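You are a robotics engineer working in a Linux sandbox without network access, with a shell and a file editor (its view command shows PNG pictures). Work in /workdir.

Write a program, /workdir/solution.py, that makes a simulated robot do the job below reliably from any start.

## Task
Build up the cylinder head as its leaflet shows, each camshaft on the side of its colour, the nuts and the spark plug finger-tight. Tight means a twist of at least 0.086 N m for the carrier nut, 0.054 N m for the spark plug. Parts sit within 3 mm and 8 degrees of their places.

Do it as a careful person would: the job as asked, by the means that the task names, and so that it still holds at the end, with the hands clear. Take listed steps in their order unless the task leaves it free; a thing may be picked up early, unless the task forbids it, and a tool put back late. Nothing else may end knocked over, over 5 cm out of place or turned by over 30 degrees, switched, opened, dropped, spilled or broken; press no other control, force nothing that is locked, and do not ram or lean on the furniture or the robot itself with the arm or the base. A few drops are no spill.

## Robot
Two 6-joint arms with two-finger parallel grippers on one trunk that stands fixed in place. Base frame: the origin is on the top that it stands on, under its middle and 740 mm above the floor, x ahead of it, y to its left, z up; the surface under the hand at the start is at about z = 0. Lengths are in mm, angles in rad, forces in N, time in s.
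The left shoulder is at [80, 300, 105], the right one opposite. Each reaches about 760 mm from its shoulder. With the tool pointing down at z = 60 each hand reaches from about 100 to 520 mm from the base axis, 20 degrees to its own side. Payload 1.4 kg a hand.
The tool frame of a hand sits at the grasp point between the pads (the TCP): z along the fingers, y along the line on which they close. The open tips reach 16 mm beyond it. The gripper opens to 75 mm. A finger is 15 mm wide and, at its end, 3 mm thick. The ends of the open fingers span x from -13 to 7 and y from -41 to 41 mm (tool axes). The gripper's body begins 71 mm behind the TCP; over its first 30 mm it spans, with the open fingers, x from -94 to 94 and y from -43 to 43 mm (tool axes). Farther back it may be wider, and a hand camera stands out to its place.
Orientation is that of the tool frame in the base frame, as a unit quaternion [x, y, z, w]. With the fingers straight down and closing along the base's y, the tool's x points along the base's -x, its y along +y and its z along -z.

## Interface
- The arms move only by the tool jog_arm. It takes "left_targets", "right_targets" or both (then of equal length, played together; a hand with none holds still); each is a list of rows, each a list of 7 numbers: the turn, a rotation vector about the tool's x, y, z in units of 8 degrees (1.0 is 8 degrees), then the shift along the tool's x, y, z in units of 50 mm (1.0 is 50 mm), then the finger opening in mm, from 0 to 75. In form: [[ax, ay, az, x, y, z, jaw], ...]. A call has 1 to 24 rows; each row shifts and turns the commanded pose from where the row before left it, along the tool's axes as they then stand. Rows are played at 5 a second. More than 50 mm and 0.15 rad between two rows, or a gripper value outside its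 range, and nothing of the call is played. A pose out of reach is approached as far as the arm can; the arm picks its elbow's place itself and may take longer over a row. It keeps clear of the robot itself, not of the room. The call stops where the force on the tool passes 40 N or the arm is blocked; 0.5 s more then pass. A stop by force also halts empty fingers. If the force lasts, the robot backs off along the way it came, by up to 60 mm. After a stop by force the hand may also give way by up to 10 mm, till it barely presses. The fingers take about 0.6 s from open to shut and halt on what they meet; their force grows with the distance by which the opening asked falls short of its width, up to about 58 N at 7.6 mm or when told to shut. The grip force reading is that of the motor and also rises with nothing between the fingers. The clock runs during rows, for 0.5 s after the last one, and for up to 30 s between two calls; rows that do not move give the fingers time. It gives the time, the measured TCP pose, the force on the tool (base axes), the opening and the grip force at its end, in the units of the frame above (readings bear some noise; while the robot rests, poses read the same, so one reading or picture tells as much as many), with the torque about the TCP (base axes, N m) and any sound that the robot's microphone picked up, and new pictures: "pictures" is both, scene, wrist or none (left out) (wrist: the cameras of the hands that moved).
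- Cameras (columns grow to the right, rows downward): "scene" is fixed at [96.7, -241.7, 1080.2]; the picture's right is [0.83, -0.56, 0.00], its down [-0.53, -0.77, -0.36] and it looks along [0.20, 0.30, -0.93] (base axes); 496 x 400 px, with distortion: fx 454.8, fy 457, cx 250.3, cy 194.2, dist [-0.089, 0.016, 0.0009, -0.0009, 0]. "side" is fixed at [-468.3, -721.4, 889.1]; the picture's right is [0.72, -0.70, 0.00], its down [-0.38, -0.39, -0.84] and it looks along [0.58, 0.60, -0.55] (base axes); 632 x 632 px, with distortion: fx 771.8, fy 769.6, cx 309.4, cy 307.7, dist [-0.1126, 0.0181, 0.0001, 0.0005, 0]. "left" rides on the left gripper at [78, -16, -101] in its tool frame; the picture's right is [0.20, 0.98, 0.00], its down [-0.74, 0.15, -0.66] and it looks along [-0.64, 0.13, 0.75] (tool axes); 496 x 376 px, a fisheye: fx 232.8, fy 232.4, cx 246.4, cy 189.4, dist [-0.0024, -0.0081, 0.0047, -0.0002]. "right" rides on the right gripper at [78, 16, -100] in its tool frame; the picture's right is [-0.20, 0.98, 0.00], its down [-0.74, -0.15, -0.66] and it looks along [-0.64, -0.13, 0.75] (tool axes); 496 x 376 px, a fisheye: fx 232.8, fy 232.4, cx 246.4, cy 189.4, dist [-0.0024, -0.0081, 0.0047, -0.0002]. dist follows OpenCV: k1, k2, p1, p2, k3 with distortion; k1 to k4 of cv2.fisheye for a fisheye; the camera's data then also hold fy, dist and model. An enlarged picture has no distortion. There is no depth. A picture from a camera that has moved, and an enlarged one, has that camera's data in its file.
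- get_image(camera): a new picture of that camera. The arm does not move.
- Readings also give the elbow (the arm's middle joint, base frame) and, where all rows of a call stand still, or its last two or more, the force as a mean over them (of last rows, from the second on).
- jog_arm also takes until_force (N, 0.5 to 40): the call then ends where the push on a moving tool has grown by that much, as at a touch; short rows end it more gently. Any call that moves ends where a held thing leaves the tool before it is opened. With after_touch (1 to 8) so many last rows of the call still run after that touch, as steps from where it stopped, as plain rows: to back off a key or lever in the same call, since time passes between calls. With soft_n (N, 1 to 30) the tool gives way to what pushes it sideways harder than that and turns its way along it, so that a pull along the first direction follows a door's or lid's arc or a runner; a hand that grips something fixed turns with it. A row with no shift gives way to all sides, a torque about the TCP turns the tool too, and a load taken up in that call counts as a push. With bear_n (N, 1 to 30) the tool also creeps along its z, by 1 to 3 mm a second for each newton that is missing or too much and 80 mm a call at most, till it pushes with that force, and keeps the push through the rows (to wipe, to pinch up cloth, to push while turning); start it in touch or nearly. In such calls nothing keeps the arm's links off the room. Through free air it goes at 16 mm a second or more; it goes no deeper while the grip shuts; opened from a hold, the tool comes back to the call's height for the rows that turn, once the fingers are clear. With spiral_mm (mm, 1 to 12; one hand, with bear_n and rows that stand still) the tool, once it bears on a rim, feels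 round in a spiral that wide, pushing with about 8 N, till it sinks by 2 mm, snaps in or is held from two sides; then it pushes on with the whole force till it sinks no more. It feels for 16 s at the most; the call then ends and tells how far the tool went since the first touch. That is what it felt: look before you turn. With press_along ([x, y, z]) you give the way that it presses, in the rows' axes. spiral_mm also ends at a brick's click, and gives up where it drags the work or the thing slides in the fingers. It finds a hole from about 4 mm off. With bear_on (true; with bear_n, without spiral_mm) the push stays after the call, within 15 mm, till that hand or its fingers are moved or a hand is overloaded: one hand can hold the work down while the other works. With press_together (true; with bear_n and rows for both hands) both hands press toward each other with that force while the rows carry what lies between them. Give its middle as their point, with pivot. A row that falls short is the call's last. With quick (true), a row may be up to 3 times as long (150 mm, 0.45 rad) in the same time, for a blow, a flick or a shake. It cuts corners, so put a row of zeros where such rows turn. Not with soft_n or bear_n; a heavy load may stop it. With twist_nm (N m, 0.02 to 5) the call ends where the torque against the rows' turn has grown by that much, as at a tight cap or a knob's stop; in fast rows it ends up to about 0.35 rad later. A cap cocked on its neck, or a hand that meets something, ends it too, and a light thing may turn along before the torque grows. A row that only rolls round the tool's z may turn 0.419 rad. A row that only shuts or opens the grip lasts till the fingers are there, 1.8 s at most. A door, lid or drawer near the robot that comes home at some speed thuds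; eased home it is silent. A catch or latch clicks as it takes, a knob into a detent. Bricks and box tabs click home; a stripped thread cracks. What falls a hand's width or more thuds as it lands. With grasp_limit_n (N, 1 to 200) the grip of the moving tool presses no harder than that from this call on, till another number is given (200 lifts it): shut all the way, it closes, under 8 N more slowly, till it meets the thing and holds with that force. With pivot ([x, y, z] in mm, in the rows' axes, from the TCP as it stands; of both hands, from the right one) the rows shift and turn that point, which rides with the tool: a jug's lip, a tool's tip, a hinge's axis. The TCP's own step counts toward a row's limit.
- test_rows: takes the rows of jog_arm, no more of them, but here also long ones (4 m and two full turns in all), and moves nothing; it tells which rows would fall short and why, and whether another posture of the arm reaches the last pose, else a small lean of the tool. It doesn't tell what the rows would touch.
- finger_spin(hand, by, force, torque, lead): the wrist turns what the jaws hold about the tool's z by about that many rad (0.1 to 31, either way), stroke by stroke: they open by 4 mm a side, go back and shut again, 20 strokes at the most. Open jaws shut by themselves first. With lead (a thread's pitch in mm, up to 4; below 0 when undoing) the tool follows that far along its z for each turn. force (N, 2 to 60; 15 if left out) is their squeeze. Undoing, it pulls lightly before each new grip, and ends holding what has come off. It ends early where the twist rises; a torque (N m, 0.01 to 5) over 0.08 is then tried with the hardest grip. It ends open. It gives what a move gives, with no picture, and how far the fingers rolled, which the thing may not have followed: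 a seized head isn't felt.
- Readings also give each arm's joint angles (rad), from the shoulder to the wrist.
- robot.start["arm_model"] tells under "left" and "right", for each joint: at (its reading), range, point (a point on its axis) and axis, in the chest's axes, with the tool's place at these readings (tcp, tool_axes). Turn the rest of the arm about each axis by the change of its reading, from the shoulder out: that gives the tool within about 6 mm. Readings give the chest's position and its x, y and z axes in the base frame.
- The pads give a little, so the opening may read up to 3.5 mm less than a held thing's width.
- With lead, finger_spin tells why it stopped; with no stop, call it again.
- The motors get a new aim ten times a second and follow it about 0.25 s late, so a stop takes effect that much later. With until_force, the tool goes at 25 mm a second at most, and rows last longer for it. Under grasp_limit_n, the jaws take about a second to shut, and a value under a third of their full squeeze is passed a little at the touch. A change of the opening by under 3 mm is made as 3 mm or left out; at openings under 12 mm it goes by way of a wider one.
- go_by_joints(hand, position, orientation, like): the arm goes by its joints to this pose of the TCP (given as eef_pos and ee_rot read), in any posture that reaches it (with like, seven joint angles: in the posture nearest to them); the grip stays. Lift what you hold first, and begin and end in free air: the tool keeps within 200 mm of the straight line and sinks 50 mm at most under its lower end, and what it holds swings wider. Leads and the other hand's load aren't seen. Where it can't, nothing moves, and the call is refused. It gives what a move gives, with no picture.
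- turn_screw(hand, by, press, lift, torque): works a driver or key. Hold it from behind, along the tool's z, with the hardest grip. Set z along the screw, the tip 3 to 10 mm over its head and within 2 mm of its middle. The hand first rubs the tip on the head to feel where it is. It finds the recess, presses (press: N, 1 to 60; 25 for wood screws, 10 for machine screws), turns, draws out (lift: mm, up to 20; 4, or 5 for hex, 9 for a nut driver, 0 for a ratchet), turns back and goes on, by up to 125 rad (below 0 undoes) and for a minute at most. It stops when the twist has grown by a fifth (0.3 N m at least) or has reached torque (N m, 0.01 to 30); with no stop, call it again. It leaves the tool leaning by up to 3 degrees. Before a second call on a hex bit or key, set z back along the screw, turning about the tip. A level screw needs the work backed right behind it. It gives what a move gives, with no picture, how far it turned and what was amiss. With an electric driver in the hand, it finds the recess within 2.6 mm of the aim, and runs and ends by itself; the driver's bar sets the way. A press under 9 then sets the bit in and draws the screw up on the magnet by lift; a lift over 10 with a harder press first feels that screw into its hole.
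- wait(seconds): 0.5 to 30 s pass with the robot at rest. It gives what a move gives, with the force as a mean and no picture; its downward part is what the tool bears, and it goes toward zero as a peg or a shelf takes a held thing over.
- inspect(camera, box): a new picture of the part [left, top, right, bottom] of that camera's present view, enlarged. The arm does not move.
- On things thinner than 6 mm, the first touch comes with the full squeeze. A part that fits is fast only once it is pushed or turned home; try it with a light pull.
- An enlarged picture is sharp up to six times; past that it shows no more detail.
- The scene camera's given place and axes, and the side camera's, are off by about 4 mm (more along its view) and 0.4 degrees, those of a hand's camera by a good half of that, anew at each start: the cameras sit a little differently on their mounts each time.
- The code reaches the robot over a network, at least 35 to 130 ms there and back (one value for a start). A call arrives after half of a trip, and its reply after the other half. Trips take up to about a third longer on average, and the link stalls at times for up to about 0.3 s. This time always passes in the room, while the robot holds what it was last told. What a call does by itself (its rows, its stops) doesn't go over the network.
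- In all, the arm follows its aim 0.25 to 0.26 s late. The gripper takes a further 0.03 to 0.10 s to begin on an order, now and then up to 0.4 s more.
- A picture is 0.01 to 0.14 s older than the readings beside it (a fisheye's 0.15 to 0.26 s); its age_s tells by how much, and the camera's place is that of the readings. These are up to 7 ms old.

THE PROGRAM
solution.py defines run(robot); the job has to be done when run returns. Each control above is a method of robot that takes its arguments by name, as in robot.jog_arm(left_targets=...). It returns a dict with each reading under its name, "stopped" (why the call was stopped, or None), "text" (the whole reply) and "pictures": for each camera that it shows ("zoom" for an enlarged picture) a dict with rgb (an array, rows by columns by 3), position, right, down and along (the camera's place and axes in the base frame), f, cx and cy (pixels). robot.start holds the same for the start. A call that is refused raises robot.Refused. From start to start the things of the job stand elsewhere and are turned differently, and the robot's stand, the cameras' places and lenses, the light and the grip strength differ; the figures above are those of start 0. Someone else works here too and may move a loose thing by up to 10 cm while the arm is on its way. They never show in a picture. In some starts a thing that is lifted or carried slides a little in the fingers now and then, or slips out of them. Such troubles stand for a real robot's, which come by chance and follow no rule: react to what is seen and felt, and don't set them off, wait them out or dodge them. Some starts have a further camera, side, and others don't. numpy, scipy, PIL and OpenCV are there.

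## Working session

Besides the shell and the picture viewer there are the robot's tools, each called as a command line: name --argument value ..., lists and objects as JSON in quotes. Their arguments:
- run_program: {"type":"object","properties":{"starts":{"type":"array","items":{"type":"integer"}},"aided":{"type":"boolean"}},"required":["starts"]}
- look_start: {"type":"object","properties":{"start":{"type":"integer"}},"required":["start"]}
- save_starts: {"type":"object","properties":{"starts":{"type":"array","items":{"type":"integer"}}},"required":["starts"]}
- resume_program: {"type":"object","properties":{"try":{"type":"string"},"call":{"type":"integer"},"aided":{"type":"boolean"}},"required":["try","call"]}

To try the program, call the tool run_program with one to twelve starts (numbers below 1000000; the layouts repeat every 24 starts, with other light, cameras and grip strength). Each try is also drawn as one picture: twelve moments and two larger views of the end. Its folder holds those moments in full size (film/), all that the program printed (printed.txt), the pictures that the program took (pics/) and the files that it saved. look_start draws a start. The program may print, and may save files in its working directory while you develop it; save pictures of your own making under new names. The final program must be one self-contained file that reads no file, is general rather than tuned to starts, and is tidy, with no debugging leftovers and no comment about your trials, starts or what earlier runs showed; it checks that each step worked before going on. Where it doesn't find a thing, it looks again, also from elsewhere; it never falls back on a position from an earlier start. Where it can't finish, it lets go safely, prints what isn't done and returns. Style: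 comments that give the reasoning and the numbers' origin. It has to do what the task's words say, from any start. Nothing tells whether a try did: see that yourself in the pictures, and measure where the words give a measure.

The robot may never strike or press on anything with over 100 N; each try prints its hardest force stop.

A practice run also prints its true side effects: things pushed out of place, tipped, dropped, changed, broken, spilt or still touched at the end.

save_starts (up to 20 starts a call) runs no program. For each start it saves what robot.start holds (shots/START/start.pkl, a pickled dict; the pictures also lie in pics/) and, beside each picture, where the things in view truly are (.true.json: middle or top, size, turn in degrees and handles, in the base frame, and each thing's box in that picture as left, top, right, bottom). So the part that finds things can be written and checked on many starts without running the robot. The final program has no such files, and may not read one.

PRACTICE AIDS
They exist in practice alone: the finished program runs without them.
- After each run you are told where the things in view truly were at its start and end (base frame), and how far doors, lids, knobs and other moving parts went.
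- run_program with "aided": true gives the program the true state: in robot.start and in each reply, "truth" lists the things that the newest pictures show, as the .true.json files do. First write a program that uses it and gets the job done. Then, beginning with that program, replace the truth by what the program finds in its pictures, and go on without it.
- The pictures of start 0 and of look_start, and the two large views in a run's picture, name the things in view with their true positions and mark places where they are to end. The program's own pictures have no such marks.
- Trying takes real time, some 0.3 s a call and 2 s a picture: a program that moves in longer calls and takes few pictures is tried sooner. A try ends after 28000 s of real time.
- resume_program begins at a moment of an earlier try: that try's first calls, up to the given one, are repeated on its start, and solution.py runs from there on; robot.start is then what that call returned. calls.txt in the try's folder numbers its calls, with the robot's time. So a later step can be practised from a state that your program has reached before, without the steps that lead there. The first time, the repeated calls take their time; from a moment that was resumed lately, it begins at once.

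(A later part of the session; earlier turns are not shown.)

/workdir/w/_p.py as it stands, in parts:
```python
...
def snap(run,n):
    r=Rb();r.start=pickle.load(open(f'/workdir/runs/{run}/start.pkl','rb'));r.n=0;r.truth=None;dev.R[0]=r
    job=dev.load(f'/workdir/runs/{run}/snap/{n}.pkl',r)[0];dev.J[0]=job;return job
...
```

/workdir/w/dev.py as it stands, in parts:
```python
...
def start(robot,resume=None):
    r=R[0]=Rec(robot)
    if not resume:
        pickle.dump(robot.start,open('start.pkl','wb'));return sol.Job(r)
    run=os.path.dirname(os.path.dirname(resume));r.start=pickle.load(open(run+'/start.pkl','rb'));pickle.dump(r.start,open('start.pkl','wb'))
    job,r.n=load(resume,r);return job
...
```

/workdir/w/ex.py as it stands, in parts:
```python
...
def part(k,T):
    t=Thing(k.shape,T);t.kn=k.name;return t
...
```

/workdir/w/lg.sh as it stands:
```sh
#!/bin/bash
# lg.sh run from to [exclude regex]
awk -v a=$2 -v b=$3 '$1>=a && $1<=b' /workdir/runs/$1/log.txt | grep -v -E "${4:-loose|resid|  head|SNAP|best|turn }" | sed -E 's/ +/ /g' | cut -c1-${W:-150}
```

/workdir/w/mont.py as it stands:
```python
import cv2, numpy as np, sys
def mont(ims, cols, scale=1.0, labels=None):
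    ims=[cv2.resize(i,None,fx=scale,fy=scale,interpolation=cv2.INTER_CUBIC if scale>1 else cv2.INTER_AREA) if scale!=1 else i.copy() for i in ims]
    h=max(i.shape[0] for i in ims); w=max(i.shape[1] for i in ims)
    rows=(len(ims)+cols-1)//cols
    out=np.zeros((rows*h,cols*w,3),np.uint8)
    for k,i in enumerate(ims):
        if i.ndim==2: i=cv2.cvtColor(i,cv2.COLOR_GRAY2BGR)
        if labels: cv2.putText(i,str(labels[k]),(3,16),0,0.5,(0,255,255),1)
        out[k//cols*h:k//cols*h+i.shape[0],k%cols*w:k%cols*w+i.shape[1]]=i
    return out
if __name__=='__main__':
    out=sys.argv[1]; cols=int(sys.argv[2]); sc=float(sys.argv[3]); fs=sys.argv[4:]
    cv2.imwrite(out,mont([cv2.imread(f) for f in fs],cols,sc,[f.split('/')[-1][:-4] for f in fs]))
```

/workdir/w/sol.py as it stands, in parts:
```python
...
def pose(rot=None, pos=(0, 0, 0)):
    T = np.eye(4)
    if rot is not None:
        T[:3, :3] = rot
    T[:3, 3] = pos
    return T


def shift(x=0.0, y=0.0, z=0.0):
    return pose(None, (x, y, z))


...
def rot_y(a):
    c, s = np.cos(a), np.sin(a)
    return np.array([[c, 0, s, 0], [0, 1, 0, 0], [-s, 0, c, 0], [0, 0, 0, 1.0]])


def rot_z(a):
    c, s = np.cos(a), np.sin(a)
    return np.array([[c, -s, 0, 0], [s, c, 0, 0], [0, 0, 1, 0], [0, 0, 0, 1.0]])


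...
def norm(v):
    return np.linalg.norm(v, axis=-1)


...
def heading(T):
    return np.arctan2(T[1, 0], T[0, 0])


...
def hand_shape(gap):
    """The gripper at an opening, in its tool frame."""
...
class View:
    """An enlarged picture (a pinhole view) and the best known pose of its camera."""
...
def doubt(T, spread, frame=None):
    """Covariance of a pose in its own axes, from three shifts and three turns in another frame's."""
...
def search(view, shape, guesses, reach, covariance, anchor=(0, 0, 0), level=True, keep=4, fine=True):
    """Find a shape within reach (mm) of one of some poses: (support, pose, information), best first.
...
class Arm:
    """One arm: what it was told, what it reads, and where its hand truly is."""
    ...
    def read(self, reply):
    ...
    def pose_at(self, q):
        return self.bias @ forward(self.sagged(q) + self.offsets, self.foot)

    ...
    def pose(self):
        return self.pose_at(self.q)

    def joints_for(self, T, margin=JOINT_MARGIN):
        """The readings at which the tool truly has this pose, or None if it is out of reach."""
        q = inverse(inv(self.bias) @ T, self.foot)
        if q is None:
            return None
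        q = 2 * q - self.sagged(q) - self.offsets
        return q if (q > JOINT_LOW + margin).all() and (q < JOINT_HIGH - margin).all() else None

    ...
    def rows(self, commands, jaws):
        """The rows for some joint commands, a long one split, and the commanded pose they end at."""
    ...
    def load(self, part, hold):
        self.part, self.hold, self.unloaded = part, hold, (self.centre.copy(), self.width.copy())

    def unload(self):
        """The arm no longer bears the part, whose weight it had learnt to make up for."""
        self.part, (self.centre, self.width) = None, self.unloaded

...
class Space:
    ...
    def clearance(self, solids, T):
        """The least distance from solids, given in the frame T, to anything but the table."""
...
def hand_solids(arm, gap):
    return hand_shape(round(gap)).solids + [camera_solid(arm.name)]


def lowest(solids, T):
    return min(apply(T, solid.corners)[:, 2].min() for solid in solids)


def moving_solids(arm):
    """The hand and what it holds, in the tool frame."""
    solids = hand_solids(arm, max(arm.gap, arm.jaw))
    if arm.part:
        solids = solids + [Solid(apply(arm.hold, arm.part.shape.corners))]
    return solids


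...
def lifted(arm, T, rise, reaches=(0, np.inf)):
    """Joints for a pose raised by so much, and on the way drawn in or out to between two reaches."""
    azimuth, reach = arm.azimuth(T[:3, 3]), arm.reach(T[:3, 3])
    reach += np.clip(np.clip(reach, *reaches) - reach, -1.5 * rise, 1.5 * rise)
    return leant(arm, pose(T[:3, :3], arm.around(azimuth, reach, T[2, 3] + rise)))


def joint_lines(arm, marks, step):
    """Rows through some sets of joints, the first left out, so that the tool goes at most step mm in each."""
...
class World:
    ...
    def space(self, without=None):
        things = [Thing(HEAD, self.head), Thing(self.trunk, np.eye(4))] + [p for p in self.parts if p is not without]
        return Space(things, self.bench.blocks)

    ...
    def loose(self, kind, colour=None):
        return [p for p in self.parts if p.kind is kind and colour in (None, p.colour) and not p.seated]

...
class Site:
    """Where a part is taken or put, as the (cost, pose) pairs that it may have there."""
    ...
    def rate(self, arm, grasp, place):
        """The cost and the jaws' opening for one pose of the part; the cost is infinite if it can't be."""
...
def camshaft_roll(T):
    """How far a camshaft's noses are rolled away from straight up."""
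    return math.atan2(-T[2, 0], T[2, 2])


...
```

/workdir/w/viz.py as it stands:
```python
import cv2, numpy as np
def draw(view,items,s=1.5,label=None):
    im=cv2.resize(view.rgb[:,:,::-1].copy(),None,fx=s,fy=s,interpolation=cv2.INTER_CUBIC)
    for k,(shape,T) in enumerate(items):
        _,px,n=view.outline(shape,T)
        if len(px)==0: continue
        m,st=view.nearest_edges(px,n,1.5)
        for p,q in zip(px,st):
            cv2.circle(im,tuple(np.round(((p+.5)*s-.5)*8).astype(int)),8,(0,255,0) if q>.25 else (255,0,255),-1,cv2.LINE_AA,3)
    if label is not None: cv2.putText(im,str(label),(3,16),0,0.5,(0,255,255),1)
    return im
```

```bash
cd /workdir/w; cat > outs.py <<'EOF'
import sys,re,pickle,numpy as np
np.set_printoptions(precision=0,suppress=True)
def recs(d):
    f=open(d+'/rec.pkl','rb')
    while True:
        try: yield pickle.load(f)
        except EOFError: return
for d in sys.argv[1:]:
    t=open(d+'/log.txt').read()
    if 'held thing' not in t: continue
    R=list(recs(d))
    for i,(n,name,k,r) in enumerate(R):
        if r.get('stopped') and 'held thing' in r['stopped']:
            p=[x for x in R[:i] if 'left_eef_pos' in x[3]][-1][3];rows=np.array(k['left_targets']);j=int(re.search(r'row (\d+)',r['stopped'])[1])
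            print(d[-11:],n,'from',np.array(p['left_eef_pos']),'to',np.array(r['left_eef_pos']),'F',p['left_grip_force'],'gap',p['left_finger_gap'],r['left_finger_gap'],'mm/row',np.linalg.norm(rows[max(0,j-4):j,3:6],axis=1)*50,[l[:60] for l in r['text'].split('\n') if re.search('sound|thud',l)])
EOF
python3 outs.py ../runs/03[4-8]_*; for d in ../runs/03[78]_*; do echo -n "${d##*start}:$(grep ' grasp \[' $d/log.txt | awk '{s+=$NF;n++}END{printf "%.0f",s/n}') "; done
```

```text
/034_start6 594 from [432. 292.  42.] to [437. 291.  78.] F 56.0 gap 27.3 0.0 mm/row [5. 2. 0. 0.] []
035_start13 367 from [378. 280.  50.] to [384. 283.  66.] F 59.4 gap 27.4 0.0 mm/row [ 2. 31. 12.  5.] []
036_start19 77 from [493. 325.  48.] to [500. 324. 138.] F 53.2 gap 27.6 0.0 mm/row [21.  2. 21. 40.] []
036_start19 107 from [500. 323.  52.] to [499. 324. 142.] F 53.0 gap 27.6 0.0 mm/row [19. 20. 31. 20.] []
/036_start6 212 from [329. 297.  50.] to [337. 299. 183.] F 56.3 gap 27.6 0.0 mm/row [22. 14. 15.  6.] []
038_start10 519 from [167. 171.  35.] to [210. 130.  97.] F 50.7 gap 16.7 0.0 mm/row [16. 11.  5. 24.] []
038_start21 632 from [443. 272.  42.] to [444. 272.  74.] F 56.0 gap 27.3 0.0 mm/row [5. 2. 0. 0.] []
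038_start21 1451 from [423. 134. 137.] to [424. 144. 141.] F 0.1 gap 22.4 0.0 mm/row [1. 1. 1. 1.] []
/038_start5 533 from [181. 307.  51.] to [186. 306. 106.] F 56.1 gap 27.5 0.0 mm/row [7. 7. 6. 5.] []
/038_start6 723 from [342. 293.  59.] to [343. 146. 188.] F 56.4 gap 27.6 0.0 mm/row [32. 37. 34. 35.] []
/038_start6 743 from [335. 272.  31.] to [337. 271.  62.] F 55.8 gap 27.6 0.0 mm/row [7. 5. 2. 0.] []
0:58 11:50 14:51 15:54 16:57 17:60 2:60 20:54 5:56 7:60 8:52 9:58 1:57 10:51 11:50 12:50 14:51 2:60 21:56 3:59 4:52 5:56 6:56 8:52 
```

```bash
cd /workdir/w; export W=150; echo == 11; grep -E " cal|offsets" ../runs/038_start11/log.txt | head -22 | cut -c1-120; echo == 21;  ./lg.sh 038_start21 459 545 'head|loose|best|    z |aim|SNAP|load|risen|TROUBLE the left arm was' | head -50
```

```text
== 11
27  cal right True 0.23 [3.7 -30.6 -7.2 -1.2 0.7 -0.4]
30  cal right True 0.24 [2.3 5.2 -4.7 0.3 2.2 0.9]
33  cal right True 0.23 [2.4 3.8 -9.4 -0.6 1.2 1.5]
36  cal right True 0.41 [10. -23.6 -20.3 -2.2 1.5 -0.6]
39  cal right True 0.24 [2. 3.3 -7.1 1.3 1.5 1.5]
42  cal right True 0.29 [12.4 -22.3 -23.1 -0.3 -0.1 2.7]
45  cal right True 0.23 [-0.7 -2.5 -7.3 -1.3 0.4 2.7]
55  cal left True 0.91 [7.6 -30. 6.7 -2.7 -3.7 1.1]
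58  cal left True 0.90 [-1.1 0.4 -0.7 -0. 0.2 -0. ]
61  cal left True 0.90 [0.8 -1.7 1.3 -0.3 -0.2 0.1]
64  cal left True 0.89 [1.2 -0. 3.1 -0.3 -0.1 0.2]
67  cal left True 0.92 [0.6 -1. -0. -0. 0.1 -0. ]
67  offsets [-3.7 -12.1 17.6 76.2 -2.4 16. ] foot [22.9 10.4 -1.4]
922  cal right True 0.27 [5.96 -1.44 -8.59 -0.59 0.96 1.67]
925  cal right True 0.27 [3.59 1.38 -8.6 0.22 1.32 1.54]
929  cal right True 0.21 [17.5 15.06 12.67 -0.8 0.05 2.72]
932  cal right True 0.32 [4.26 1.01 -2.59 0.25 0.38 -0.01]
935  cal right True 0.25 [18.53 -5.35 -0.86 -1.2 -2.05 1.55]
938  cal right True 0.39 [21.56 1.68 5.24 -2.13 0.65 1.12]
941  cal right True 0.42 [18.79 -1.81 0.31 -0.95 -1.51 3.08]
946  cal right True 0.25 [2.61 -0.31 -8.7 -0.1 0.13 1.54]
949  cal right True 0.27 [1.55 0.91 -7.61 0.48 2.6 1.75]
== 21
459 part 0.90 [-0.13 0.16 0.06] [0.07 0.15 0. ] | T [0. -52. 99.] off [0. -0.2 -0. ] tilt 0/0
459 confirm dowel [-0.03 0.17 0.08] 0.06
459 STEP 6 dowel
459 fetch dowel [601. -173. 12.] right grasp 3 3.45 10.80
467 part 0.55 [-1.09 -1.34 -2.45] [-0.05 -0.06 -0. ] | T [237. -244. 12.] off [1.1 1.7 3.4] tilt 0/0
467 TROUBLE the dowel is not where it was
476 look left [583. -191. 12.] 53.86
476 found dowel brass [604. -173. 12.] 0.88
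476 fetch dowel [604. -173. 12.] right grasp 4 3.74 11.43
484 part 0.80 [-0.87 4.5 -3.43] [-0.02 0.01 0. ] | T [237. -244. 12.] off [-1.7 -4.5 4.3] tilt 0/0
487 part 0.89 [4.2 -2.07 -2.18] [-0.08 0.07 -0. ] | T [237. -244. 12.] off [-5.9 -2.4 3.1] tilt 0/0
496 TROUBLE the fingers landed on something by the dowel
497 fetch dowel [607. -170. 12.] right grasp 4 4.51 12.20
500 part 0.56 [-3.31 -7.29 -3. ] [-0.05 -0.07 -0. ] | T [237. -244. 12.] off [-2.6 4.9 3.9] tilt 0/0
500 TROUBLE the dowel is not where it was
508 look left [603. -192. 12.] 53.49
508 found dowel brass [603. -174. 12.] 0.87
508 fetch dowel [603. -174. 12.] right grasp 3 4.25 11.59
516 part 0.65 [-1.46 6.24 -2.83] [-0.05 -0.01 0. ] | T [237. -244. 12.] off [-0.5 -5.1 3.7] tilt 0/0
518 part 0.84 [3.39 -3.74 -2.94] [-0.04 -0.04 -0. ] | T [237. -244. 12.] off [-3.9 -1.4 3.8] tilt 0/0
530 TROUBLE the fingers landed on something by the dowel
531 fetch dowel [605. -171. 12.] right grasp 3 5.40 12.56
534 part 0.58 [-4.43 -1.51 -2.58] [-0.01 -0.08 -0. ] | T [237. -244. 12.] off [0.6 0.1 3.5] tilt 0/0
534 TROUBLE the dowel is not where it was
543 look left [603. -192. 12.] 53.63
543 found dowel brass [603. -173. 12.] 0.86
543 fetch dowel [603. -173. 12.] right grasp 3 5.86 13.20
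```

```bash
cd /workdir/w; python3 mont.py /tmp/m.png 4 0.62 ../runs/038_start11/dbg/00{27,36,55}_cal.jpg ../runs/038_start11/dbg/0941_cal.jpg ../runs/038_start21/dbg/04{67,84,87}_part.jpg ../runs/038_start21/dbg/0518_part.jpg; grep -h offsets ../runs/03[78]_*/log.txt | sed -E 's/ +/ /g' | awk '{$1="";$2="";print}' | head -44 | paste - - | cut -c1-170; grep -E " cal|offsets" ../runs/038_start21/log.txt | head -8
```

```text
  [4.4 -12.1 20.5 -17.2 -25. -32.8] foot [-0.6 2.2 0.3]	  [2. -12.7 3. 2.6 -16.5 7.2] foot [-3.4 0. -1.8]
  [-2.4 -13.4 14.7 80. -2.2 17.8] foot [23.2 9.8 -2.5]	  [8.1 -5.6 12.7 42.4 26.2 -8.2] foot [13.6 2.6 -2.4]
  [-1.9 -6.5 -1. 2.2 -11.3 25.4] foot [4.5 -3.4 -1.9]	  [-0.7 -3.9 6.4 19.2 -12.2 37.3] foot [7.9 -3.2 -3.5]
  [11.1 -10.3 0.1 -28.9 38.8 -19.8] foot [-3.3 0.3 -1.4]	  [8. -9.2 16.6 19.3 10.2 38.9] foot [4.4 7.5 -1.6]
  [2.5 -4.9 -0.6 -9.7 -26.1 -53.4] foot [-10.1 5.5 0. ]	  [-0.6 -12.5 9.6 46.8 20.9 -55.3] foot [14.3 6.3 -2.6]
  [-1.1 -12. 3.2 37.7 29.4 -7.2] foot [14. -6.6 -2.8]	  [-8.3 -6.7 -0.2 9.7 11. -33.2] foot [8. -5.8 -1. ]
  [8.7 -4.5 6.8 -17.6 40.9 -46.2] foot [-10.9 17. -1.7]	  [-7.5 -9.2 -6.5 -13.3 -28.7 -74.9] foot [-9.1 11.1 -1.6]
  [-1.7 -9.3 14.9 30.5 26.3 -24.7] foot [8. 6.9 -2.1]	  [-9.5 -13.8 13.1 12.5 -28.7 -34.4] foot [7.4 -1.4 -1.4]
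  [-3. -6.6 8.3 49.3 -25.6 102.2] foot [11.4 -8.1 -0.9]	  [-3.4 -7.5 -0.6 2.8 23.4 3.1] foot [-20. -0.6 -1.9]
  [-3.5 -8.2 -1.7 8.1 -14.3 -63.9] foot [-14.8 -5.3 -2.7]	  [5.3 -10.1 11.9 -0.5 20.9 61.7] foot [-2.1 -3.1 -1.3]
  [-19.6 -9.9 9.2 27.6 -60.4 60.3] foot [6. -10.1 -1.2]	  [-15.8 -4.2 0.4 -5.5 -65.3 -28.1] foot [-12.3 -16.6 0.7]
  [-3.7 -12.1 17.6 76.2 -2.4 16. ] foot [22.9 10.4 -1.4]	  [13.8 -13.5 1.8 1.2 41.8 -10.2] foot [-2.1 0.4 -2.8]
  [8.1 -4.5 13.7 40.1 27.2 -8.2] foot [13.2 2.3 -1.5]	  [-3.4 -7.9 0.9 1.2 -11.7 24.2] foot [5. -3.1 -1.9]
  [1.8 -11.7 2.4 38.4 30.4 -5.8] foot [14. -6.8 -2.9]	  [-1.7 4. -25.7 44.4 7.3 47.4] foot [7.2 -6. -9.8]
  [-6.3 -8.9 -2.5 -24.4 -23.8 2.1] foot [-8.9 -11.3 -2. ]	  [13.8 -6.9 4.4 2.2 47.7 64.9] foot [1.4 4.2 -2. ]
  [-4.2 -7.1 6.8 -4. -39.8 -59.4] foot [0.8 -0.4 0.3]	  [9.8 -9.9 20.4 0.7 43. -17.9] foot [-5. 9.2 -1.7]
  [3. -11.5 15.1 41.1 -5. -24.1] foot [5.5 2. -1.6]	  [4.5 -6.6 8.6 -17.4 39.7 -49. ] foot [-11.9 18. -1.9]
  [-7.1 -9. -7.3 -12.5 -29.2 -74.9] foot [-9.1 11. -1.8]	  [0.4 -9.3 6.9 11.4 -3.9 52.4] foot [6.1 -1.4 -4.2]
  [3.5 -6. 7.5 17.3 -26. 33.7] foot [6.3 -7.2 -0. ]	  [-3.5 -7.1 10.6 46.6 -25.1 103.3] foot [11.3 -8.2 -0.4]
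29  cal right False 0.88 [-5.5 13.1 6.8 0.7 -1. 3. ]
33  cal right False 0.90 [7.9 -4.3 0.2 -0.3 -0.5 -0.1]
38  cal right False 0.87 [-4. 10.9 0.8 0.7 0. -0. ]
42  cal right False 0.86 [-1.5 -1.7 2.8 0.4 0.2 -0.2]
46  cal right True 0.90 [5.5 2.1 -4.4 -0.1 0.1 -0.1]
46  offsets [-1.7 4. -25.7 44.4 7.3 47.4] foot [7.2 -6. -9.8]
55  cal left True 0.91 [2.5 8. -3.8 0.2 2.5 0.2]
58  cal left True 0.91 [0.9 0.7 0.3 0. -0.2 0.1]
```

View /tmp/m.png

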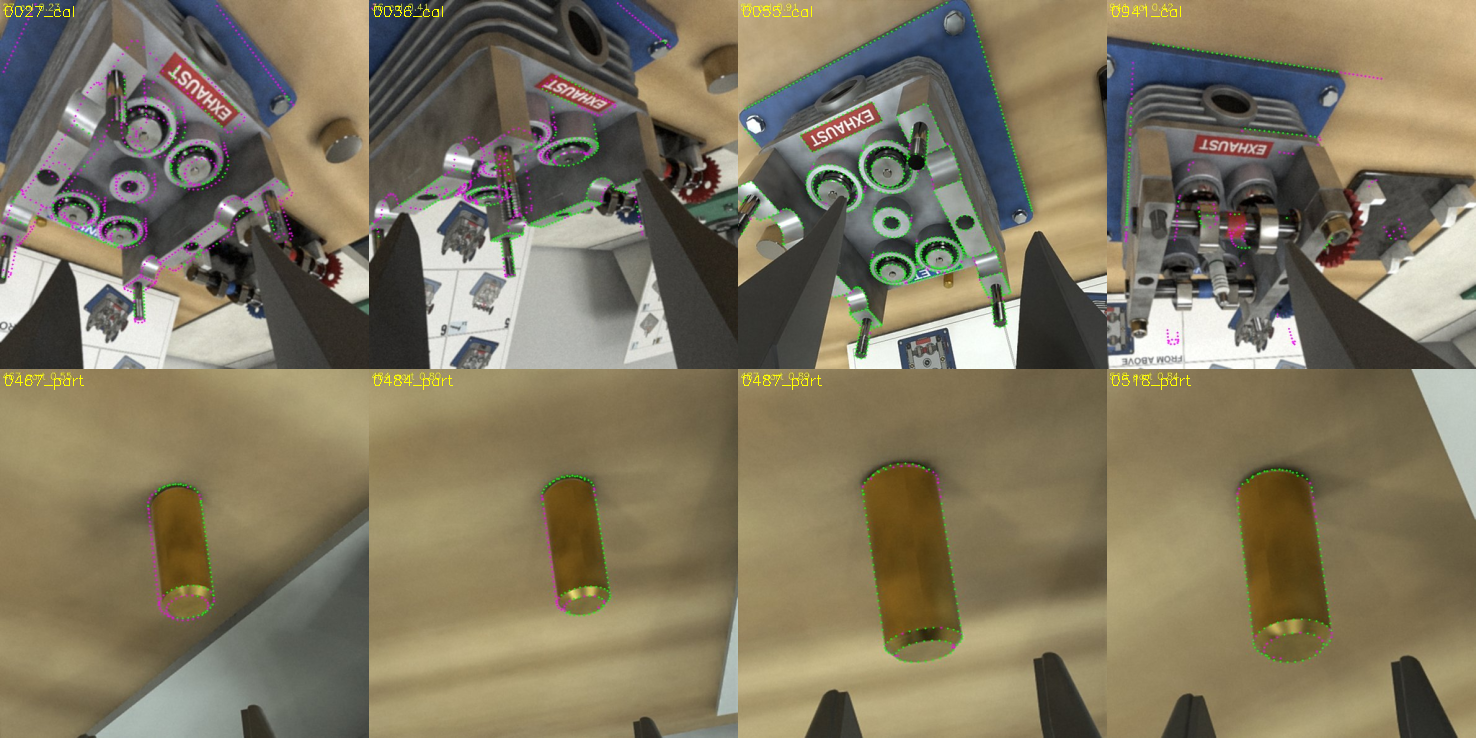

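```bash
cd /workdir/w; export W=140; X='head|loose|best|    z |aim|SNAP|load|risen|TROUBLE the left arm was|held|TEXT'; for a in "1 427 470" "12 526 560" "4 685 730" "4 765 790" "21 820 885"; do set -- $a; echo == $1; ./lg.sh 038_start$1 $2 $3 "$X" | grep -v -E "deliver|look|found" | head -11; done
```

```text
== 1
430 part 0.79 [3.13 -4.79 1.59] [0.09 -0.01 0. ] | T [138. -251. 12.] off [-2.5 5.1 -1.5] tilt 0/0
440 part 0.90 [-1.24 1.79 0.26] [-0.11 -0.03 0. ] | T [138. -251. 12.] off [-1.3 3.3 -0.2] tilt 0/0
455 TROUBLE the fingers landed on something by the dowel
456 fetch dowel [502. -178. 12.] right grasp 3 2.30 9.72
464 part 0.67 [-5.5 4.54 -0.24] [0.05 0.06 0. ] | T [138. -251. 12.] off [4.2 -1.2 0.3] tilt 0/0
464 fetch dowel [496. -174. 12.] right grasp 3 2.02 9.44
467 part 0.64 [-1. -0.5 -0.31] [0.03 0.05 -0. ] | T [138. -251. 12.] off [5.2 -0.7 0.3] tilt 0/0
470 part 0.86 [3.03 1.08 -2.06] [-0.08 0.06 -0. ] | T [138. -251. 12.] off [2.2 -1.8 2.1] tilt 0/0
== 12
528 part 0.87 [0.41 1.14 -0.76] [-0.09 -0.05 0. ] | T [121. -72. 12.] off [-0.7 -1.1 0.9] tilt 0/0
538 part 0.93 [0.05 0.79 0.26] [-0.06 0.03 0. ] | T [121. -72. 12.] off [-0.8 -1.9 -0.1] tilt 0/0
542 TROUBLE the fingers landed on something by the dowel
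545 fetch dowel [484. 308. 12.] left grasp 0 1.73 3.86
548 part 0.86 [-0.32 -2.1 -0.78] [-0.04 -0.09 0. ] | T [121. -72. 12.] off [-0.5 0.2 0.9] tilt 0/0
552 part 0.97 [-0.05 0.25 -0.36] [-0.04 0.06 0. ] | T [121. -72. 12.] off [-0.4 -0. 0.5] tilt 0/0
556 grasp [0.45 0.25 0.07] gap 8.40 50.30
== 4
688 part 0.68 [0.65 -4.97 -0.4 ] [-0.04 -0.21 -0.36] | T [135. -62. 9.] off [-0.3 5.5 0.4] tilt 0/0
692 part 0.66 [-1.11 1.09 0.22] [-0.05 0.01 0.14] | T [135. -62. 9.] off [0.8 4.4 -0.2] tilt 0/0
698 TROUBLE the fingers landed on something by the carrier
699 fetch carrier [495. 18. 9.] left grasp 3 4.62 8.00
702 part 0.69 [0.35 0.91 -0.72] [-0.05 0.05 -0.06] | T [135. -62. 9.] off [0.4 3.5 0.7] tilt 0/0
712 part 0.55 [-2.07 -0.08 -1.48] [0.01 0.06 -0.12] | T [135. -62. 9.] off [2.5 3.5 1.5] tilt 0/0
712 TROUBLE the carrier is not where it was
713 fetch carrier [285. -97. 9.] left grasp 1 1.64 4.44
717 part 0.67 [2.07 -2.23 2.83] [-0.1 -0.06 0.3 ] | T [-74. -181. 9.] off [-1.4 2.5 -3. ] tilt 0/0
719 part 0.75 [-2.18 0.4 0.65] [-0.15 -0.05 -0.29] | T [-74. -181. 9.] off [0.8 2.1 -0.8] tilt 0/0
722 grasp [-0.41 -0.21 0.35] gap 16.50 51.60
== 4
768 fetch carrier [495. 23. 9.] left grasp 2 6.09 8.56
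771 part 0.69 [0.21 -5.66 -0.36] [-0.05 -0.19 -0.25] | T [134. -62. 9.] off [-0.9 4.7 0.4] tilt 0/0
774 part 0.64 [-1.19 -0.51 1.05] [-0.05 0.04 0.02] | T [134. -62. 9.] off [0.3 5.2 -1. ] tilt 0/0
777 TROUBLE the fingers landed on something by the carrier
778 fetch carrier [494. 17. 9.] left grasp 2 7.73 10.20
781 part 0.64 [0.69 1.31 0.3 ] [-0.04 -0.19 -0.02] | T [134. -62. 9.] off [-0.4 3.9 -0.3] tilt 0/0
788 part 0.71 [-1.56 0.18 0.17] [-0.09 0.08 -0.06] | T [134. -62. 9.] off [1.2 3.7 -0.1] tilt 0/0
== 21
827 fetch carrier [471. -16. 9.] right grasp 31 5.11 18.45
835 part 0.59 [3.81 1.7 -4.29] [-0.04 0.02 0. ] | T [108. -88. 9.] off [-2.9 -2. 4.6] tilt 0/0
835 TROUBLE the carrier is not where it was
849 fetch carrier [473. -15. 9.] right grasp 1 6.21 18.68
856 part 0.62 [-1.03 -0.71 -4.12] [-0.12 0.03 -0.16] | T [108. -88. 9.] off [0.2 -0.9 4.4] tilt 0/0
861 part 0.78 [3.34 3.68 -1.31] [0.16 0.3 0.08] | T [108. -88. 9.] off [-3.1 -4.6 1.6] tilt 0/0
872 TROUBLE the fingers landed on something by the carrier
873 fetch carrier [475. -12. 9.] right grasp 5 6.97 18.62
876 part 0.45 [-2.4 -10.51 -1.34] [-0.05 0.1 -0.07] | T [108. -88. 9.] off [-0.7 6. 1.7] tilt 0/0
876 TROUBLE the carrier is not where it was
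```

```bash
cd /workdir/w; cat > tr.py <<'EOF'
import sys,pickle,numpy as np
np.set_printoptions(precision=1,suppress=True,linewidth=200)
d,a,b=sys.argv[1],int(sys.argv[2]),int(sys.argv[3])
f=open(f'/workdir/runs/{d}/rec.pkl','rb')
while True:
    try: n,name,k,r=pickle.load(f)
    except EOFError: break
    if a<=n<=b and name in('jog_arm','go_by_joints'):
        h=k.get('hand') or [x for x in k if x.endswith('_targets')][0][:-8];rows=np.array(k.get(h+'_targets',[[0]*7]))
        q=np.array(r[h+'_joint angles'])[[0,1,3,4,5,6]]
        print(n,h[0],len(rows),np.array(r[h+'_eef_pos']),'F',np.array(r[h+'_ft_force']).round(),'gap',r[h+'_finger_gap'],'q',' '.join(f'{x:.2f}' for x in q),(r['stopped'] or '')[:30])
EOF
python3 tr.py 038_start1 430 455 | awk 'NR%2==0'; echo; python3 tr.py 038_start12 529 543;  echo; python3 tr.py 038_start4 689 698
```

```text
432 l 4 [ 494.7 -166.9   46.8] F [ 6. -6. -0.] gap 22.3 q 0.81 1.06 0.68 0.63 1.55 0.11 
434 l 4 [ 491.5 -162.2   34.3] F [-1. -1. -3.] gap 22.3 q 0.81 1.05 0.73 0.61 1.55 0.09 
436 l 4 [ 496.3 -168.1   61.1] F [-7.  8. -2.] gap 22.3 q 0.81 1.05 0.67 0.63 1.55 0.10 
438 l 4 [ 493.3 -164.4   44.6] F [-2.  2.  1.] gap 22.3 q 0.81 1.05 0.70 0.63 1.55 0.10 
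441 l 4 [ 494.6 -166.1   60.5] F [-4.  5. -0.] gap 22.3 q 0.81 1.11 0.52 0.76 1.55 0.10 
443 l 4 [ 491.8 -162.5   44. ] F [-3.  3. -0.] gap 22.3 q 0.81 1.13 0.54 0.76 1.56 0.10 
445 l 4 [ 496.4 -167.6   60.2] F [-5.  5. -1.] gap 22.3 q 0.81 1.13 0.50 0.76 1.56 0.11 
447 l 4 [ 495.4 -166.4   54.3] F [-2.  2. -1.] gap 22.3 q 0.81 1.13 0.51 0.76 1.56 0.10 
449 l 4 [ 497.5 -168.3   49.4] F [-2.  1. -1.] gap 22.3 q 0.81 1.12 0.56 0.70 1.54 0.09 
451 l 4 [ 495.7 -167.3   45.9] F [-4.  6. -2.] gap 22.3 q 0.81 1.11 0.57 0.70 1.54 0.10 
453 l 4 [ 497.2 -167.7   44.2] F [ 5. -5.  1.] gap 22.3 q 0.81 1.12 0.57 0.70 1.54 0.10 
455 l 4 [ 495.4 -166.6   41.4] F [-1. -1. -1.] gap 22.3 q 0.81 1.12 0.58 0.70 1.54 0.09 

529 l 7 [485.1 307.6  53.5] F [-5. -0. -1.] gap 22.4 q -0.02 0.70 1.15 1.19 1.63 0.22 
530 l 4 [484.8 307.9  52.2] F [-2. -0.  1.] gap 22.4 q -0.02 0.70 1.15 1.19 1.63 0.22 
531 l 4 [484.8 307.9  52.1] F [-3. -0.  0.] gap 22.4 q -0.02 0.70 1.15 1.19 1.63 0.22 
532 l 4 [484.8 308.1  52. ] F [-2. -0. -0.] gap 22.4 q -0.02 0.70 1.15 1.19 1.63 0.22 
533 l 4 [484.8 308.   51.9] F [-3.  0.  1.] gap 22.4 q -0.02 0.70 1.15 1.19 1.63 0.22 
534 l 4 [484.9 308.1  51.9] F [-3. -0. -0.] gap 22.4 q -0.02 0.70 1.15 1.19 1.63 0.22 
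535 l 4 [484.9 307.7  51.8] F [-4.  1.  0.] gap 22.4 q -0.02 0.71 1.15 1.19 1.63 0.22 
536 l 4 [484.7 307.9  49.4] F [-2. -0.  1.] gap 22.4 q -0.02 0.71 1.15 1.19 1.63 0.22 
537 l 4 [484.7 308.3  49.4] F [ 1. -0.  0.] gap 22.4 q -0.02 0.71 1.15 1.19 1.63 0.22 
539 l 4 [484.6 308.4  49.3] F [ 1. -1.  0.] gap 22.4 q -0.02 0.71 1.15 1.19 1.63 0.22 
540 l 4 [484.7 308.7  49.2] F [ 0. -0.  0.] gap 22.4 q -0.02 0.71 1.15 1.19 1.63 0.22 
541 l 4 [484.7 308.8  49.1] F [ 0. -0.  0.] gap 22.4 q -0.02 0.71 1.15 1.19 1.63 0.22 
542 l 8 [486.  308.7  37.2] F [ 2. -0.  1.] gap 22.4 q -0.02 0.71 1.19 1.13 1.63 0.22 
543 l 8 [483.8 308.2  60.7] F [-2.  0. -3.] gap 22.4 q -0.02 0.71 1.11 1.23 1.63 0.22 

689 l 8 [500.5  12.7  31.8] F [ 0.  0. -1.] gap 29.7 q 0.53 1.02 0.67 1.29 1.18 -1.36 
690 l 4 [500.   13.2  37.6] F [ 1. -0. -1.] gap 29.7 q 0.53 0.99 0.70 1.28 1.18 -1.36 
691 l 4 [502.8  10.8  41.9] F [10. -5.  2.] gap 29.7 q 0.53 0.99 0.69 1.26 1.17 -1.36 
693 l 4 [502.2  11.1  43.2] F [-2.  1. -2.] gap 29.7 q 0.53 0.98 0.70 1.26 1.18 -1.35 
694 l 4 [499.6  12.7  41. ] F [ 9. -4.  1.] gap 29.7 q 0.53 0.98 0.71 1.27 1.18 -1.35 
695 l 4 [501.9  11.5  46. ] F [ 8. -4.  1.] gap 29.7 q 0.53 0.98 0.69 1.27 1.18 -1.35 
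696 l 4 [498.   15.   39.1] F [ 5. -1. -0.] gap 29.7 q 0.53 0.98 0.72 1.27 1.18 -1.35 
697 l 4 [501.4  13.1  44.4] F [10. -5.  2.] gap 29.7 q 0.53 0.98 0.70 1.27 1.18 -1.35 
698 l 7 [502.5  13.3  36.5] F [ 4. -3.  1.] gap 29.7 q 0.53 1.04 0.60 1.34 1.17 -1.36 
```

```bash
cd /workdir/w; cat > elb.py <<'EOF'
import sys,re,pickle,numpy as np
out=[]
for d in sys.argv[1:]:
    R={};f=open(d+'/rec.pkl','rb')
    while True:
        try: n,name,k,r=pickle.load(f);R[n]=r
        except EOFError: break
    a=None
    for l in open(d+'/log.txt'):
        w=l.split()
        if len(w)<2 or not w[0].isdigit(): continue
        if w[1]=='fetch': a=None;h='left' if ' left ' in l else 'right';go=True
        if w[1]=='part' and a is None and go: a=int(w[0])
        if a and go and (w[1]=='grasp' or 'landed on' in l or 'did not close' in l):
            out.append((R[int(w[0])][h+'_joint angles'][3],int(w[0])-a,w[1]!='grasp'));go=False
o=np.array(out,float)
for lo,hi in zip((0,.6,.7,.8,.9,1,1.2,1.6,2,2.4),(.6,.7,.8,.9,1,1.2,1.6,2,2.4,3.2)):
    m=o[(o[:,0]>=lo)&(o[:,0]<hi)]
    if len(m): print(lo,hi,len(m),'calls %.1f fail %d'%(m[:,1].mean(),m[:,2].sum()))
EOF
python3 elb.py ../runs/03[5-8]_*; ls ../runs/038_start5/snap; ls ../runs/038_start21/pics | sed -n 1,14p | tr '\n' ' '
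```

```text
0 0.6 2 calls 18.0 fail 1
0.6 0.7 9 calls 11.4 fail 3
0.7 0.8 9 calls 11.3 fail 1
0.8 0.9 19 calls 11.2 fail 1
0.9 1 19 calls 10.1 fail 1
1 1.2 40 calls 9.4 fail 3
1.2 1.6 122 calls 8.3 fail 1
1.6 2 91 calls 6.8 fail 0
2 2.4 90 calls 6.3 fail 0
2.4 3.2 57 calls 6.5 fail 1
119.pkl
153.pkl
196.pkl
242.pkl
381.pkl
412.pkl
444.pkl
512.pkl
77.pkl
stuck513.pkl
stuck527.pkl
stuck528.pkl
stuck529.pkl
stuck530.pkl
stuck531.pkl
000_left.json 000_left.png 000_right.json 000_right.png 000_scene.json 000_scene.png 000_side.json 000_side.png 011_scene.json 011_scene.png 012_zoom.json 012_zoom.png 013_zoom.json 013_zoom.png 
```

```bash
cd /workdir/w; ./P <<'EOF'
for n in ('stuck513','stuck527'):
    job=snap('038_start5',n);arm,goal,space=job.stuck
    solids=moving_solids(arm)
    def room(q):
        T=arm.pose_at(q);return min(space.clearance(solids,T),lowest(solids,T))
    print(n,arm.q.round(2),arm.pose[:3,3].round(),room(arm.q),'->',goal.round(2),arm.pose_at(goal)[:3,3].round(),room(goal))
    def climb(q, height, reaches):
        T = arm.pose_at(q)
        rise = max(height - lowest(solids, T), 0)
        return [q] + [lifted(arm, T, z, reaches) for z in np.linspace(0, rise, math.ceil(rise / 45) + 1)[1:]]
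    for reaches in ((230,np.inf),(0,np.inf)):
      for h in (110,145,170,200):
        up,down=climb(arm.q,h,reaches),climb(goal,h,reaches)[::-1]
        if any(q is None for q in up+down): print(reaches,h,'none',[q is None for q in up],[q is None for q in down]);continue
        print(reaches,h,[np.round(min([room(q) for q in joint_lines(arm,m,8)] or [99]),1) for m in (up,[up[-1],down[0]],down)])
EOF
python3 - <<'EOF'
import pickle
f=open('/workdir/runs/038_start5/rec.pkl','rb')
while True:
    n,name,k,r=pickle.load(f)
    if 513<=n<=528 and name=='test_rows': print(n,r['text'][:260].replace('\n',' '))
    if n>528: break
EOF
```

```text
stuck513 [-0.2 -0.1  1.8  1.2  0.2  1.4] [345. 261. 144.] 8.650289323565111 -> [-0.4 -0.5  2.4  1.4 -0.1  1.3] [177. 319.  87.] 20.0
(230, inf) 110 [np.int64(99), np.float64(-2.4), np.float64(-1.6)]
(230, inf) 145 [np.float64(11.3), np.float64(15.6), np.float64(-2.6)]
(230, inf) 170 [np.float64(11.5), np.float64(20.0), np.float64(-2.9)]
(230, inf) 200 [np.float64(11.7), np.float64(20.0), np.float64(-0.8)]
(0, inf) 110 [np.int64(99), np.float64(-1.0), np.float64(20.0)]
(0, inf) 145 none [False, False] [True, False, False]
(0, inf) 170 none [False, False, False] [True, True, False, False]
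(0, inf) 200 none [False, False, False] [True, True, False, False]
stuck527 [-0.1 -0.6  2.5  1.2  0.1  1.6] [175. 322.  53.] 20.0 -> [-0.3 -0.2  1.9  1.3  0.2  1.4] [272. 263. 139.] -4.334644331785306
(230, inf) 110 [np.float64(-15.0), np.float64(5.4), np.float64(-4.3)]
(230, inf) 145 [np.float64(-14.0), np.float64(20.0), np.float64(-4.3)]
(230, inf) 170 [np.float64(-13.4), np.float64(20.0), np.float64(-4.3)]
(230, inf) 200 [np.float64(-14.5), np.float64(20.0), np.float64(-4.3)]
(0, inf) 110 [np.float64(20.0), np.float64(-10.8), np.float64(-4.3)]
(0, inf) 145 none [False, False, False, True] [False, False]
(0, inf) 170 none [False, False, False, True, True] [False, False, False]
(0, inf) 200 none [False, False, False, True, True] [False, False, False, False]
513 every row is in reach
515 every row is in reach
516 every row is in reach
527 every row is in reach
528 every row is in reach
```

```bash
cd /workdir/w; python3 - <<'EOF'
import glob
print([f.split('/')[-1] for f in sorted(glob.glob('/workdir/runs/038_start21/pics/*_zoom.png'))][6:20])
EOF
./P <<'EOF'
job=snap('038_start5','stuck531');arm=job.arms[0];part=arm.part;arm.unload();w=job.world
rest=CAMSHAFT.rests[0][0]
old=snap('038_start5',512).world.loose(CAMSHAFT)[0].pose
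print(heading(old)/DEG)
T=shift(204,300)@rot_z(heading(old)-12*DEG)@rest@rot_y(106*DEG);part.pose=T;w.parts.append(part)
print(part.middle,camshaft_roll(T)/DEG,(inv(w.head)@T)[:3,3])
site=Site(w,part,[(0.0,T)],True)
for k,g in enumerate(CAMSHAFT.grasps):
    P=T@g.pose
    if P[2,2]>-0.75 or k%3: continue
    q=arm.joints_for(P);s=hand_solids(arm,g.width+7)
    print(k,P[:3,2].round(2),'w %.0f'%g.width,q is not None and q.round(1),'room %.1f low %.1f'%(site.space.clearance(s,P),lowest(s,P)),site.rate(arm,g,T)[0])
EOF
```

```text
['018_zoom.png', '019_zoom.png', '020_zoom.png', '021_zoom.png', '022_zoom.png', '023_zoom.png', '024_zoom.png', '025_zoom.png', '026_zoom.png', '032_zoom.png', '033_zoom.png', '037_zoom.png', '038_zoom.png', '043_zoom.png']
-6.770632603894165
[204.  300.   18.3] 106.0 [-110.    50.1   17.1]
96 [-0.4  0.2 -0.9] w 33 [-0.4  0.1  2.3  1.3 -0.   1.5] room -17.5 low 1.3 inf
99 [-0.4  0.2 -0.9] w 33 [-0.   0.1  2.2  1.3 -0.2 -1.3] room -20.4 low 1.3 inf
102 [-0.4  0.2 -0.9] w 33 [-0.5  0.1  2.3  1.2  0.   1.4] room -23.8 low -3.0 inf
105 [-0.4  0.2 -0.9] w 33 [-0.2  0.1  2.2  1.3 -0.1 -1.4] room -20.5 low -3.0 inf
120 [-0.2  0.2 -0.9] w 34 [-0.4 -0.1  2.4  1.2 -0.1  1.5] room -13.1 low 5.0 inf
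123 [-0.2  0.2 -0.9] w 34 [ 0.  -0.1  2.3  1.1 -0.2 -1.2] room -20.0 low 5.0 inf
126 [-0.2  0.2 -0.9] w 34 [-0.6 -0.   2.4  1.1 -0.   1.4] room -5.9 low 0.6 inf
129 [-0.2  0.2 -0.9] w 34 [-0.1 -0.1  2.4  1.2 -0.1 -1.4] room -20.5 low 0.6 inf
144 [-0.1  0.1 -1. ] w 33 [-0.4 -0.3  2.5  1.1 -0.1  1.5] room -13.0 low 9.1 inf
147 [-0.1  0.1 -1. ] w 33 [ 0.1 -0.2  2.4  1.  -0.1 -1.1] room -14.4 low 9.1 inf
150 [-0.1  0.1 -1. ] w 33 [-0.6 -0.2  2.5  1.1 -0.   1.3] room -1.1 low 4.8 inf
153 [-0.1  0.1 -1. ] w 33 [-0.1 -0.3  2.5  1.1 -0.1 -1.3] room -14.8 low 4.7 inf
```

```bash
cd /workdir/w; python3 mont.py /tmp/m.png 3 0.7 ../runs/038_start21/pics/0{32,37,43}_zoom.png; grep -c "cal .* False" ../runs/03[5-8]_*/log.txt | grep -v ":0"; ls ../runs/038_start11/pics | grep zoom.png | sed -n 10,24p | tr '\n' ' '
```

```text
../runs/038_start21/log.txt:4
021_zoom.png 022_zoom.png 023_zoom.png 024_zoom.png 030_zoom.png 031_zoom.png 035_zoom.png 039_zoom.png 042_zoom.png 046_zoom.png 050_zoom.png 053_zoom.png 065_zoom.png 066_zoom.png 070_zoom.png 
```

View /tmp/m.png

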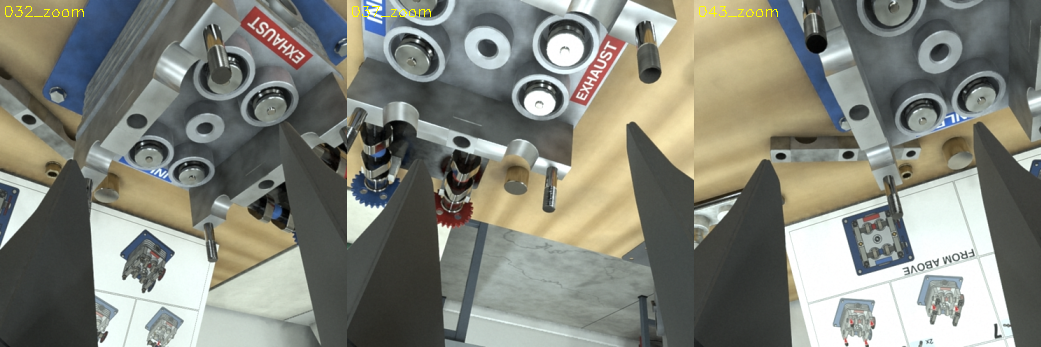

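```bash
cd /workdir/w; cat > pic.py <<'EOF'
import json,pickle,cv2,glob
from sol import *
def pic(run,n):
    b=f'/workdir/runs/{run}/pics/{n:03d}_zoom';j=json.load(open(b+'.json'));j['rgb']=cv2.imread(b+'.png')[...,::-1].copy();return j
class Fake:
    def __init__(s,run): s.start=pickle.load(open(f'/workdir/runs/{run}/start.pkl','rb'))
EOF
./P <<'EOF'
from pic import pic,Fake
import viz
run='038_start21';arm=Arm(Fake(run),'right');m0=arm.mount;ims=[]
for n in (32,37,43,48,53):
    try: p=pic(run,n)
    except FileNotFoundError: continue
    print(n,{k:v for k,v in p.items() if k not in('rgb','right','down','along')}) if n==32 else 0
    v=View(p,m0)
    for reach in (6,10):
        f=search(v,hand_shape(75),[np.eye(4)],reach,lambda T:doubt(T,[3,3,3,1e-4,1e-4,1e-4]),(0,0,10),level=False)
        print(n,reach,[(round(s,2),T[:3,3].round(1)) for s,T,_ in f[:3]])
    ims.append(viz.draw(v,[(hand_shape(75),f[0][1])],1.2,''))
cv2.imwrite('/tmp/m.png',np.hstack(ims[:2]))
for r in sorted(glob.glob('/workdir/runs/038_*')):
    r=r.split('/')[-1];j=snap(r,sorted(int(f.split('/')[-1][:-4]) for f in glob.glob(f'/workdir/runs/{r}/snap/[0-9]*.pkl'))[0])
    print(r[9:],[(a.mount-Arm(Fake(r),a.name).mount)[:3,3].round(1) for a in j.arms if a.calibrated],end='; ')
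EOF
```

```text
32 {'position': [247.3, -44.8, 250.0], 'f': 510.4, 'cx': 247.6, 'cy': 282.0, 'age_s': 0.196}
32 6 [(0.5, array([ 1.9, -0.5, -0.1])), (0.49, array([ 1.6, -0.5, -0.1])), (0.39, array([ 4.3,  2.5, -2. ]))]
32 10 [(0.5, array([ 1.9, -0.5, -0.1])), (0.49, array([ 1.6, -0.5, -0.1])), (0.39, array([ 4.3,  2.5, -2. ]))]
37 6 [(0.54, array([1.2, 3.5, 1.3])), (0.44, array([ 1.4, -0.6,  0.3])), (0.3, array([-5.4,  4. , -1.8]))]
37 10 [(0.54, array([1.2, 3.5, 1.3])), (0.44, array([ 1.4, -0.6,  0.3])), (0.29, array([-7.6,  4. , -4.5]))]
43 6 [(0.47, array([ 1.7, -0.4, -0.2])), (0.45, array([1.7, 3.4, 0.5])), (0.36, array([3.9, 3. , 0.5]))]
43 10 [(0.47, array([ 1.7, -0.4, -0.2])), (0.45, array([1.7, 3.4, 0.5])), (0.36, array([3.9, 3. , 0.5]))]
48 6 [(0.49, array([ 1.2, -1. ,  1.2])), (0.4, array([3.9, 2.9, 0.4])), (0.32, array([-5.5,  3.5, -6.5]))]
48 10 [(0.49, array([ 1.2, -1. ,  1.2])), (0.4, array([3.9, 2.9, 0.4])), (0.33, array([-5.5,  3.5, -6.7]))]
53 6 [(0.46, array([ 0.3, -1.8,  2.4])), (0.4, array([3.5, 1.8, 2.4])), (0.32, array([-6.8,  3.9, -4.3]))]
53 10 [(0.49, array([-6. ,  9. , -2.3])), (0.46, array([ 0.3, -1.8,  2.4])), (0.42, array([-3.4,  6.8,  0.8]))]
1 [array([-3.5, -0.5,  3.5]), array([1. , 1.6, 1.4])]; 10 [array([ 0.6, -0.8,  0.1])]; 11 [array([ 2.3, -2.9, -4.9])]; 12 [array([-0.5, -1.4,  1.3])]; 14 [array([ 2.1, -1.4, -2.8]), array([ 1.7, -0.5, -2.2])]; 2 [array([-0.2, -0.3, -0.7])]; 21 [array([ 0. ,  3.2, -1.8]), array([-5.1, -2.1,  5.5])]; 3 [array([-2.4, -1.1,  0.2]), array([0.1, 0.2, 2.8])]; 4 [array([-1.8,  1.2,  0.8]), array([ 0.4, -1.8,  0.9])]; 5 [array([1.8, 2.6, 0.9]), array([-0.3,  0.3, -2.4])]; 6 [array([ 2.1,  0.9, -3.3]), array([ 1.9, -0.5,  3.3])]; 8 [array([-2.3, -1.6,  1. ])]; 
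```

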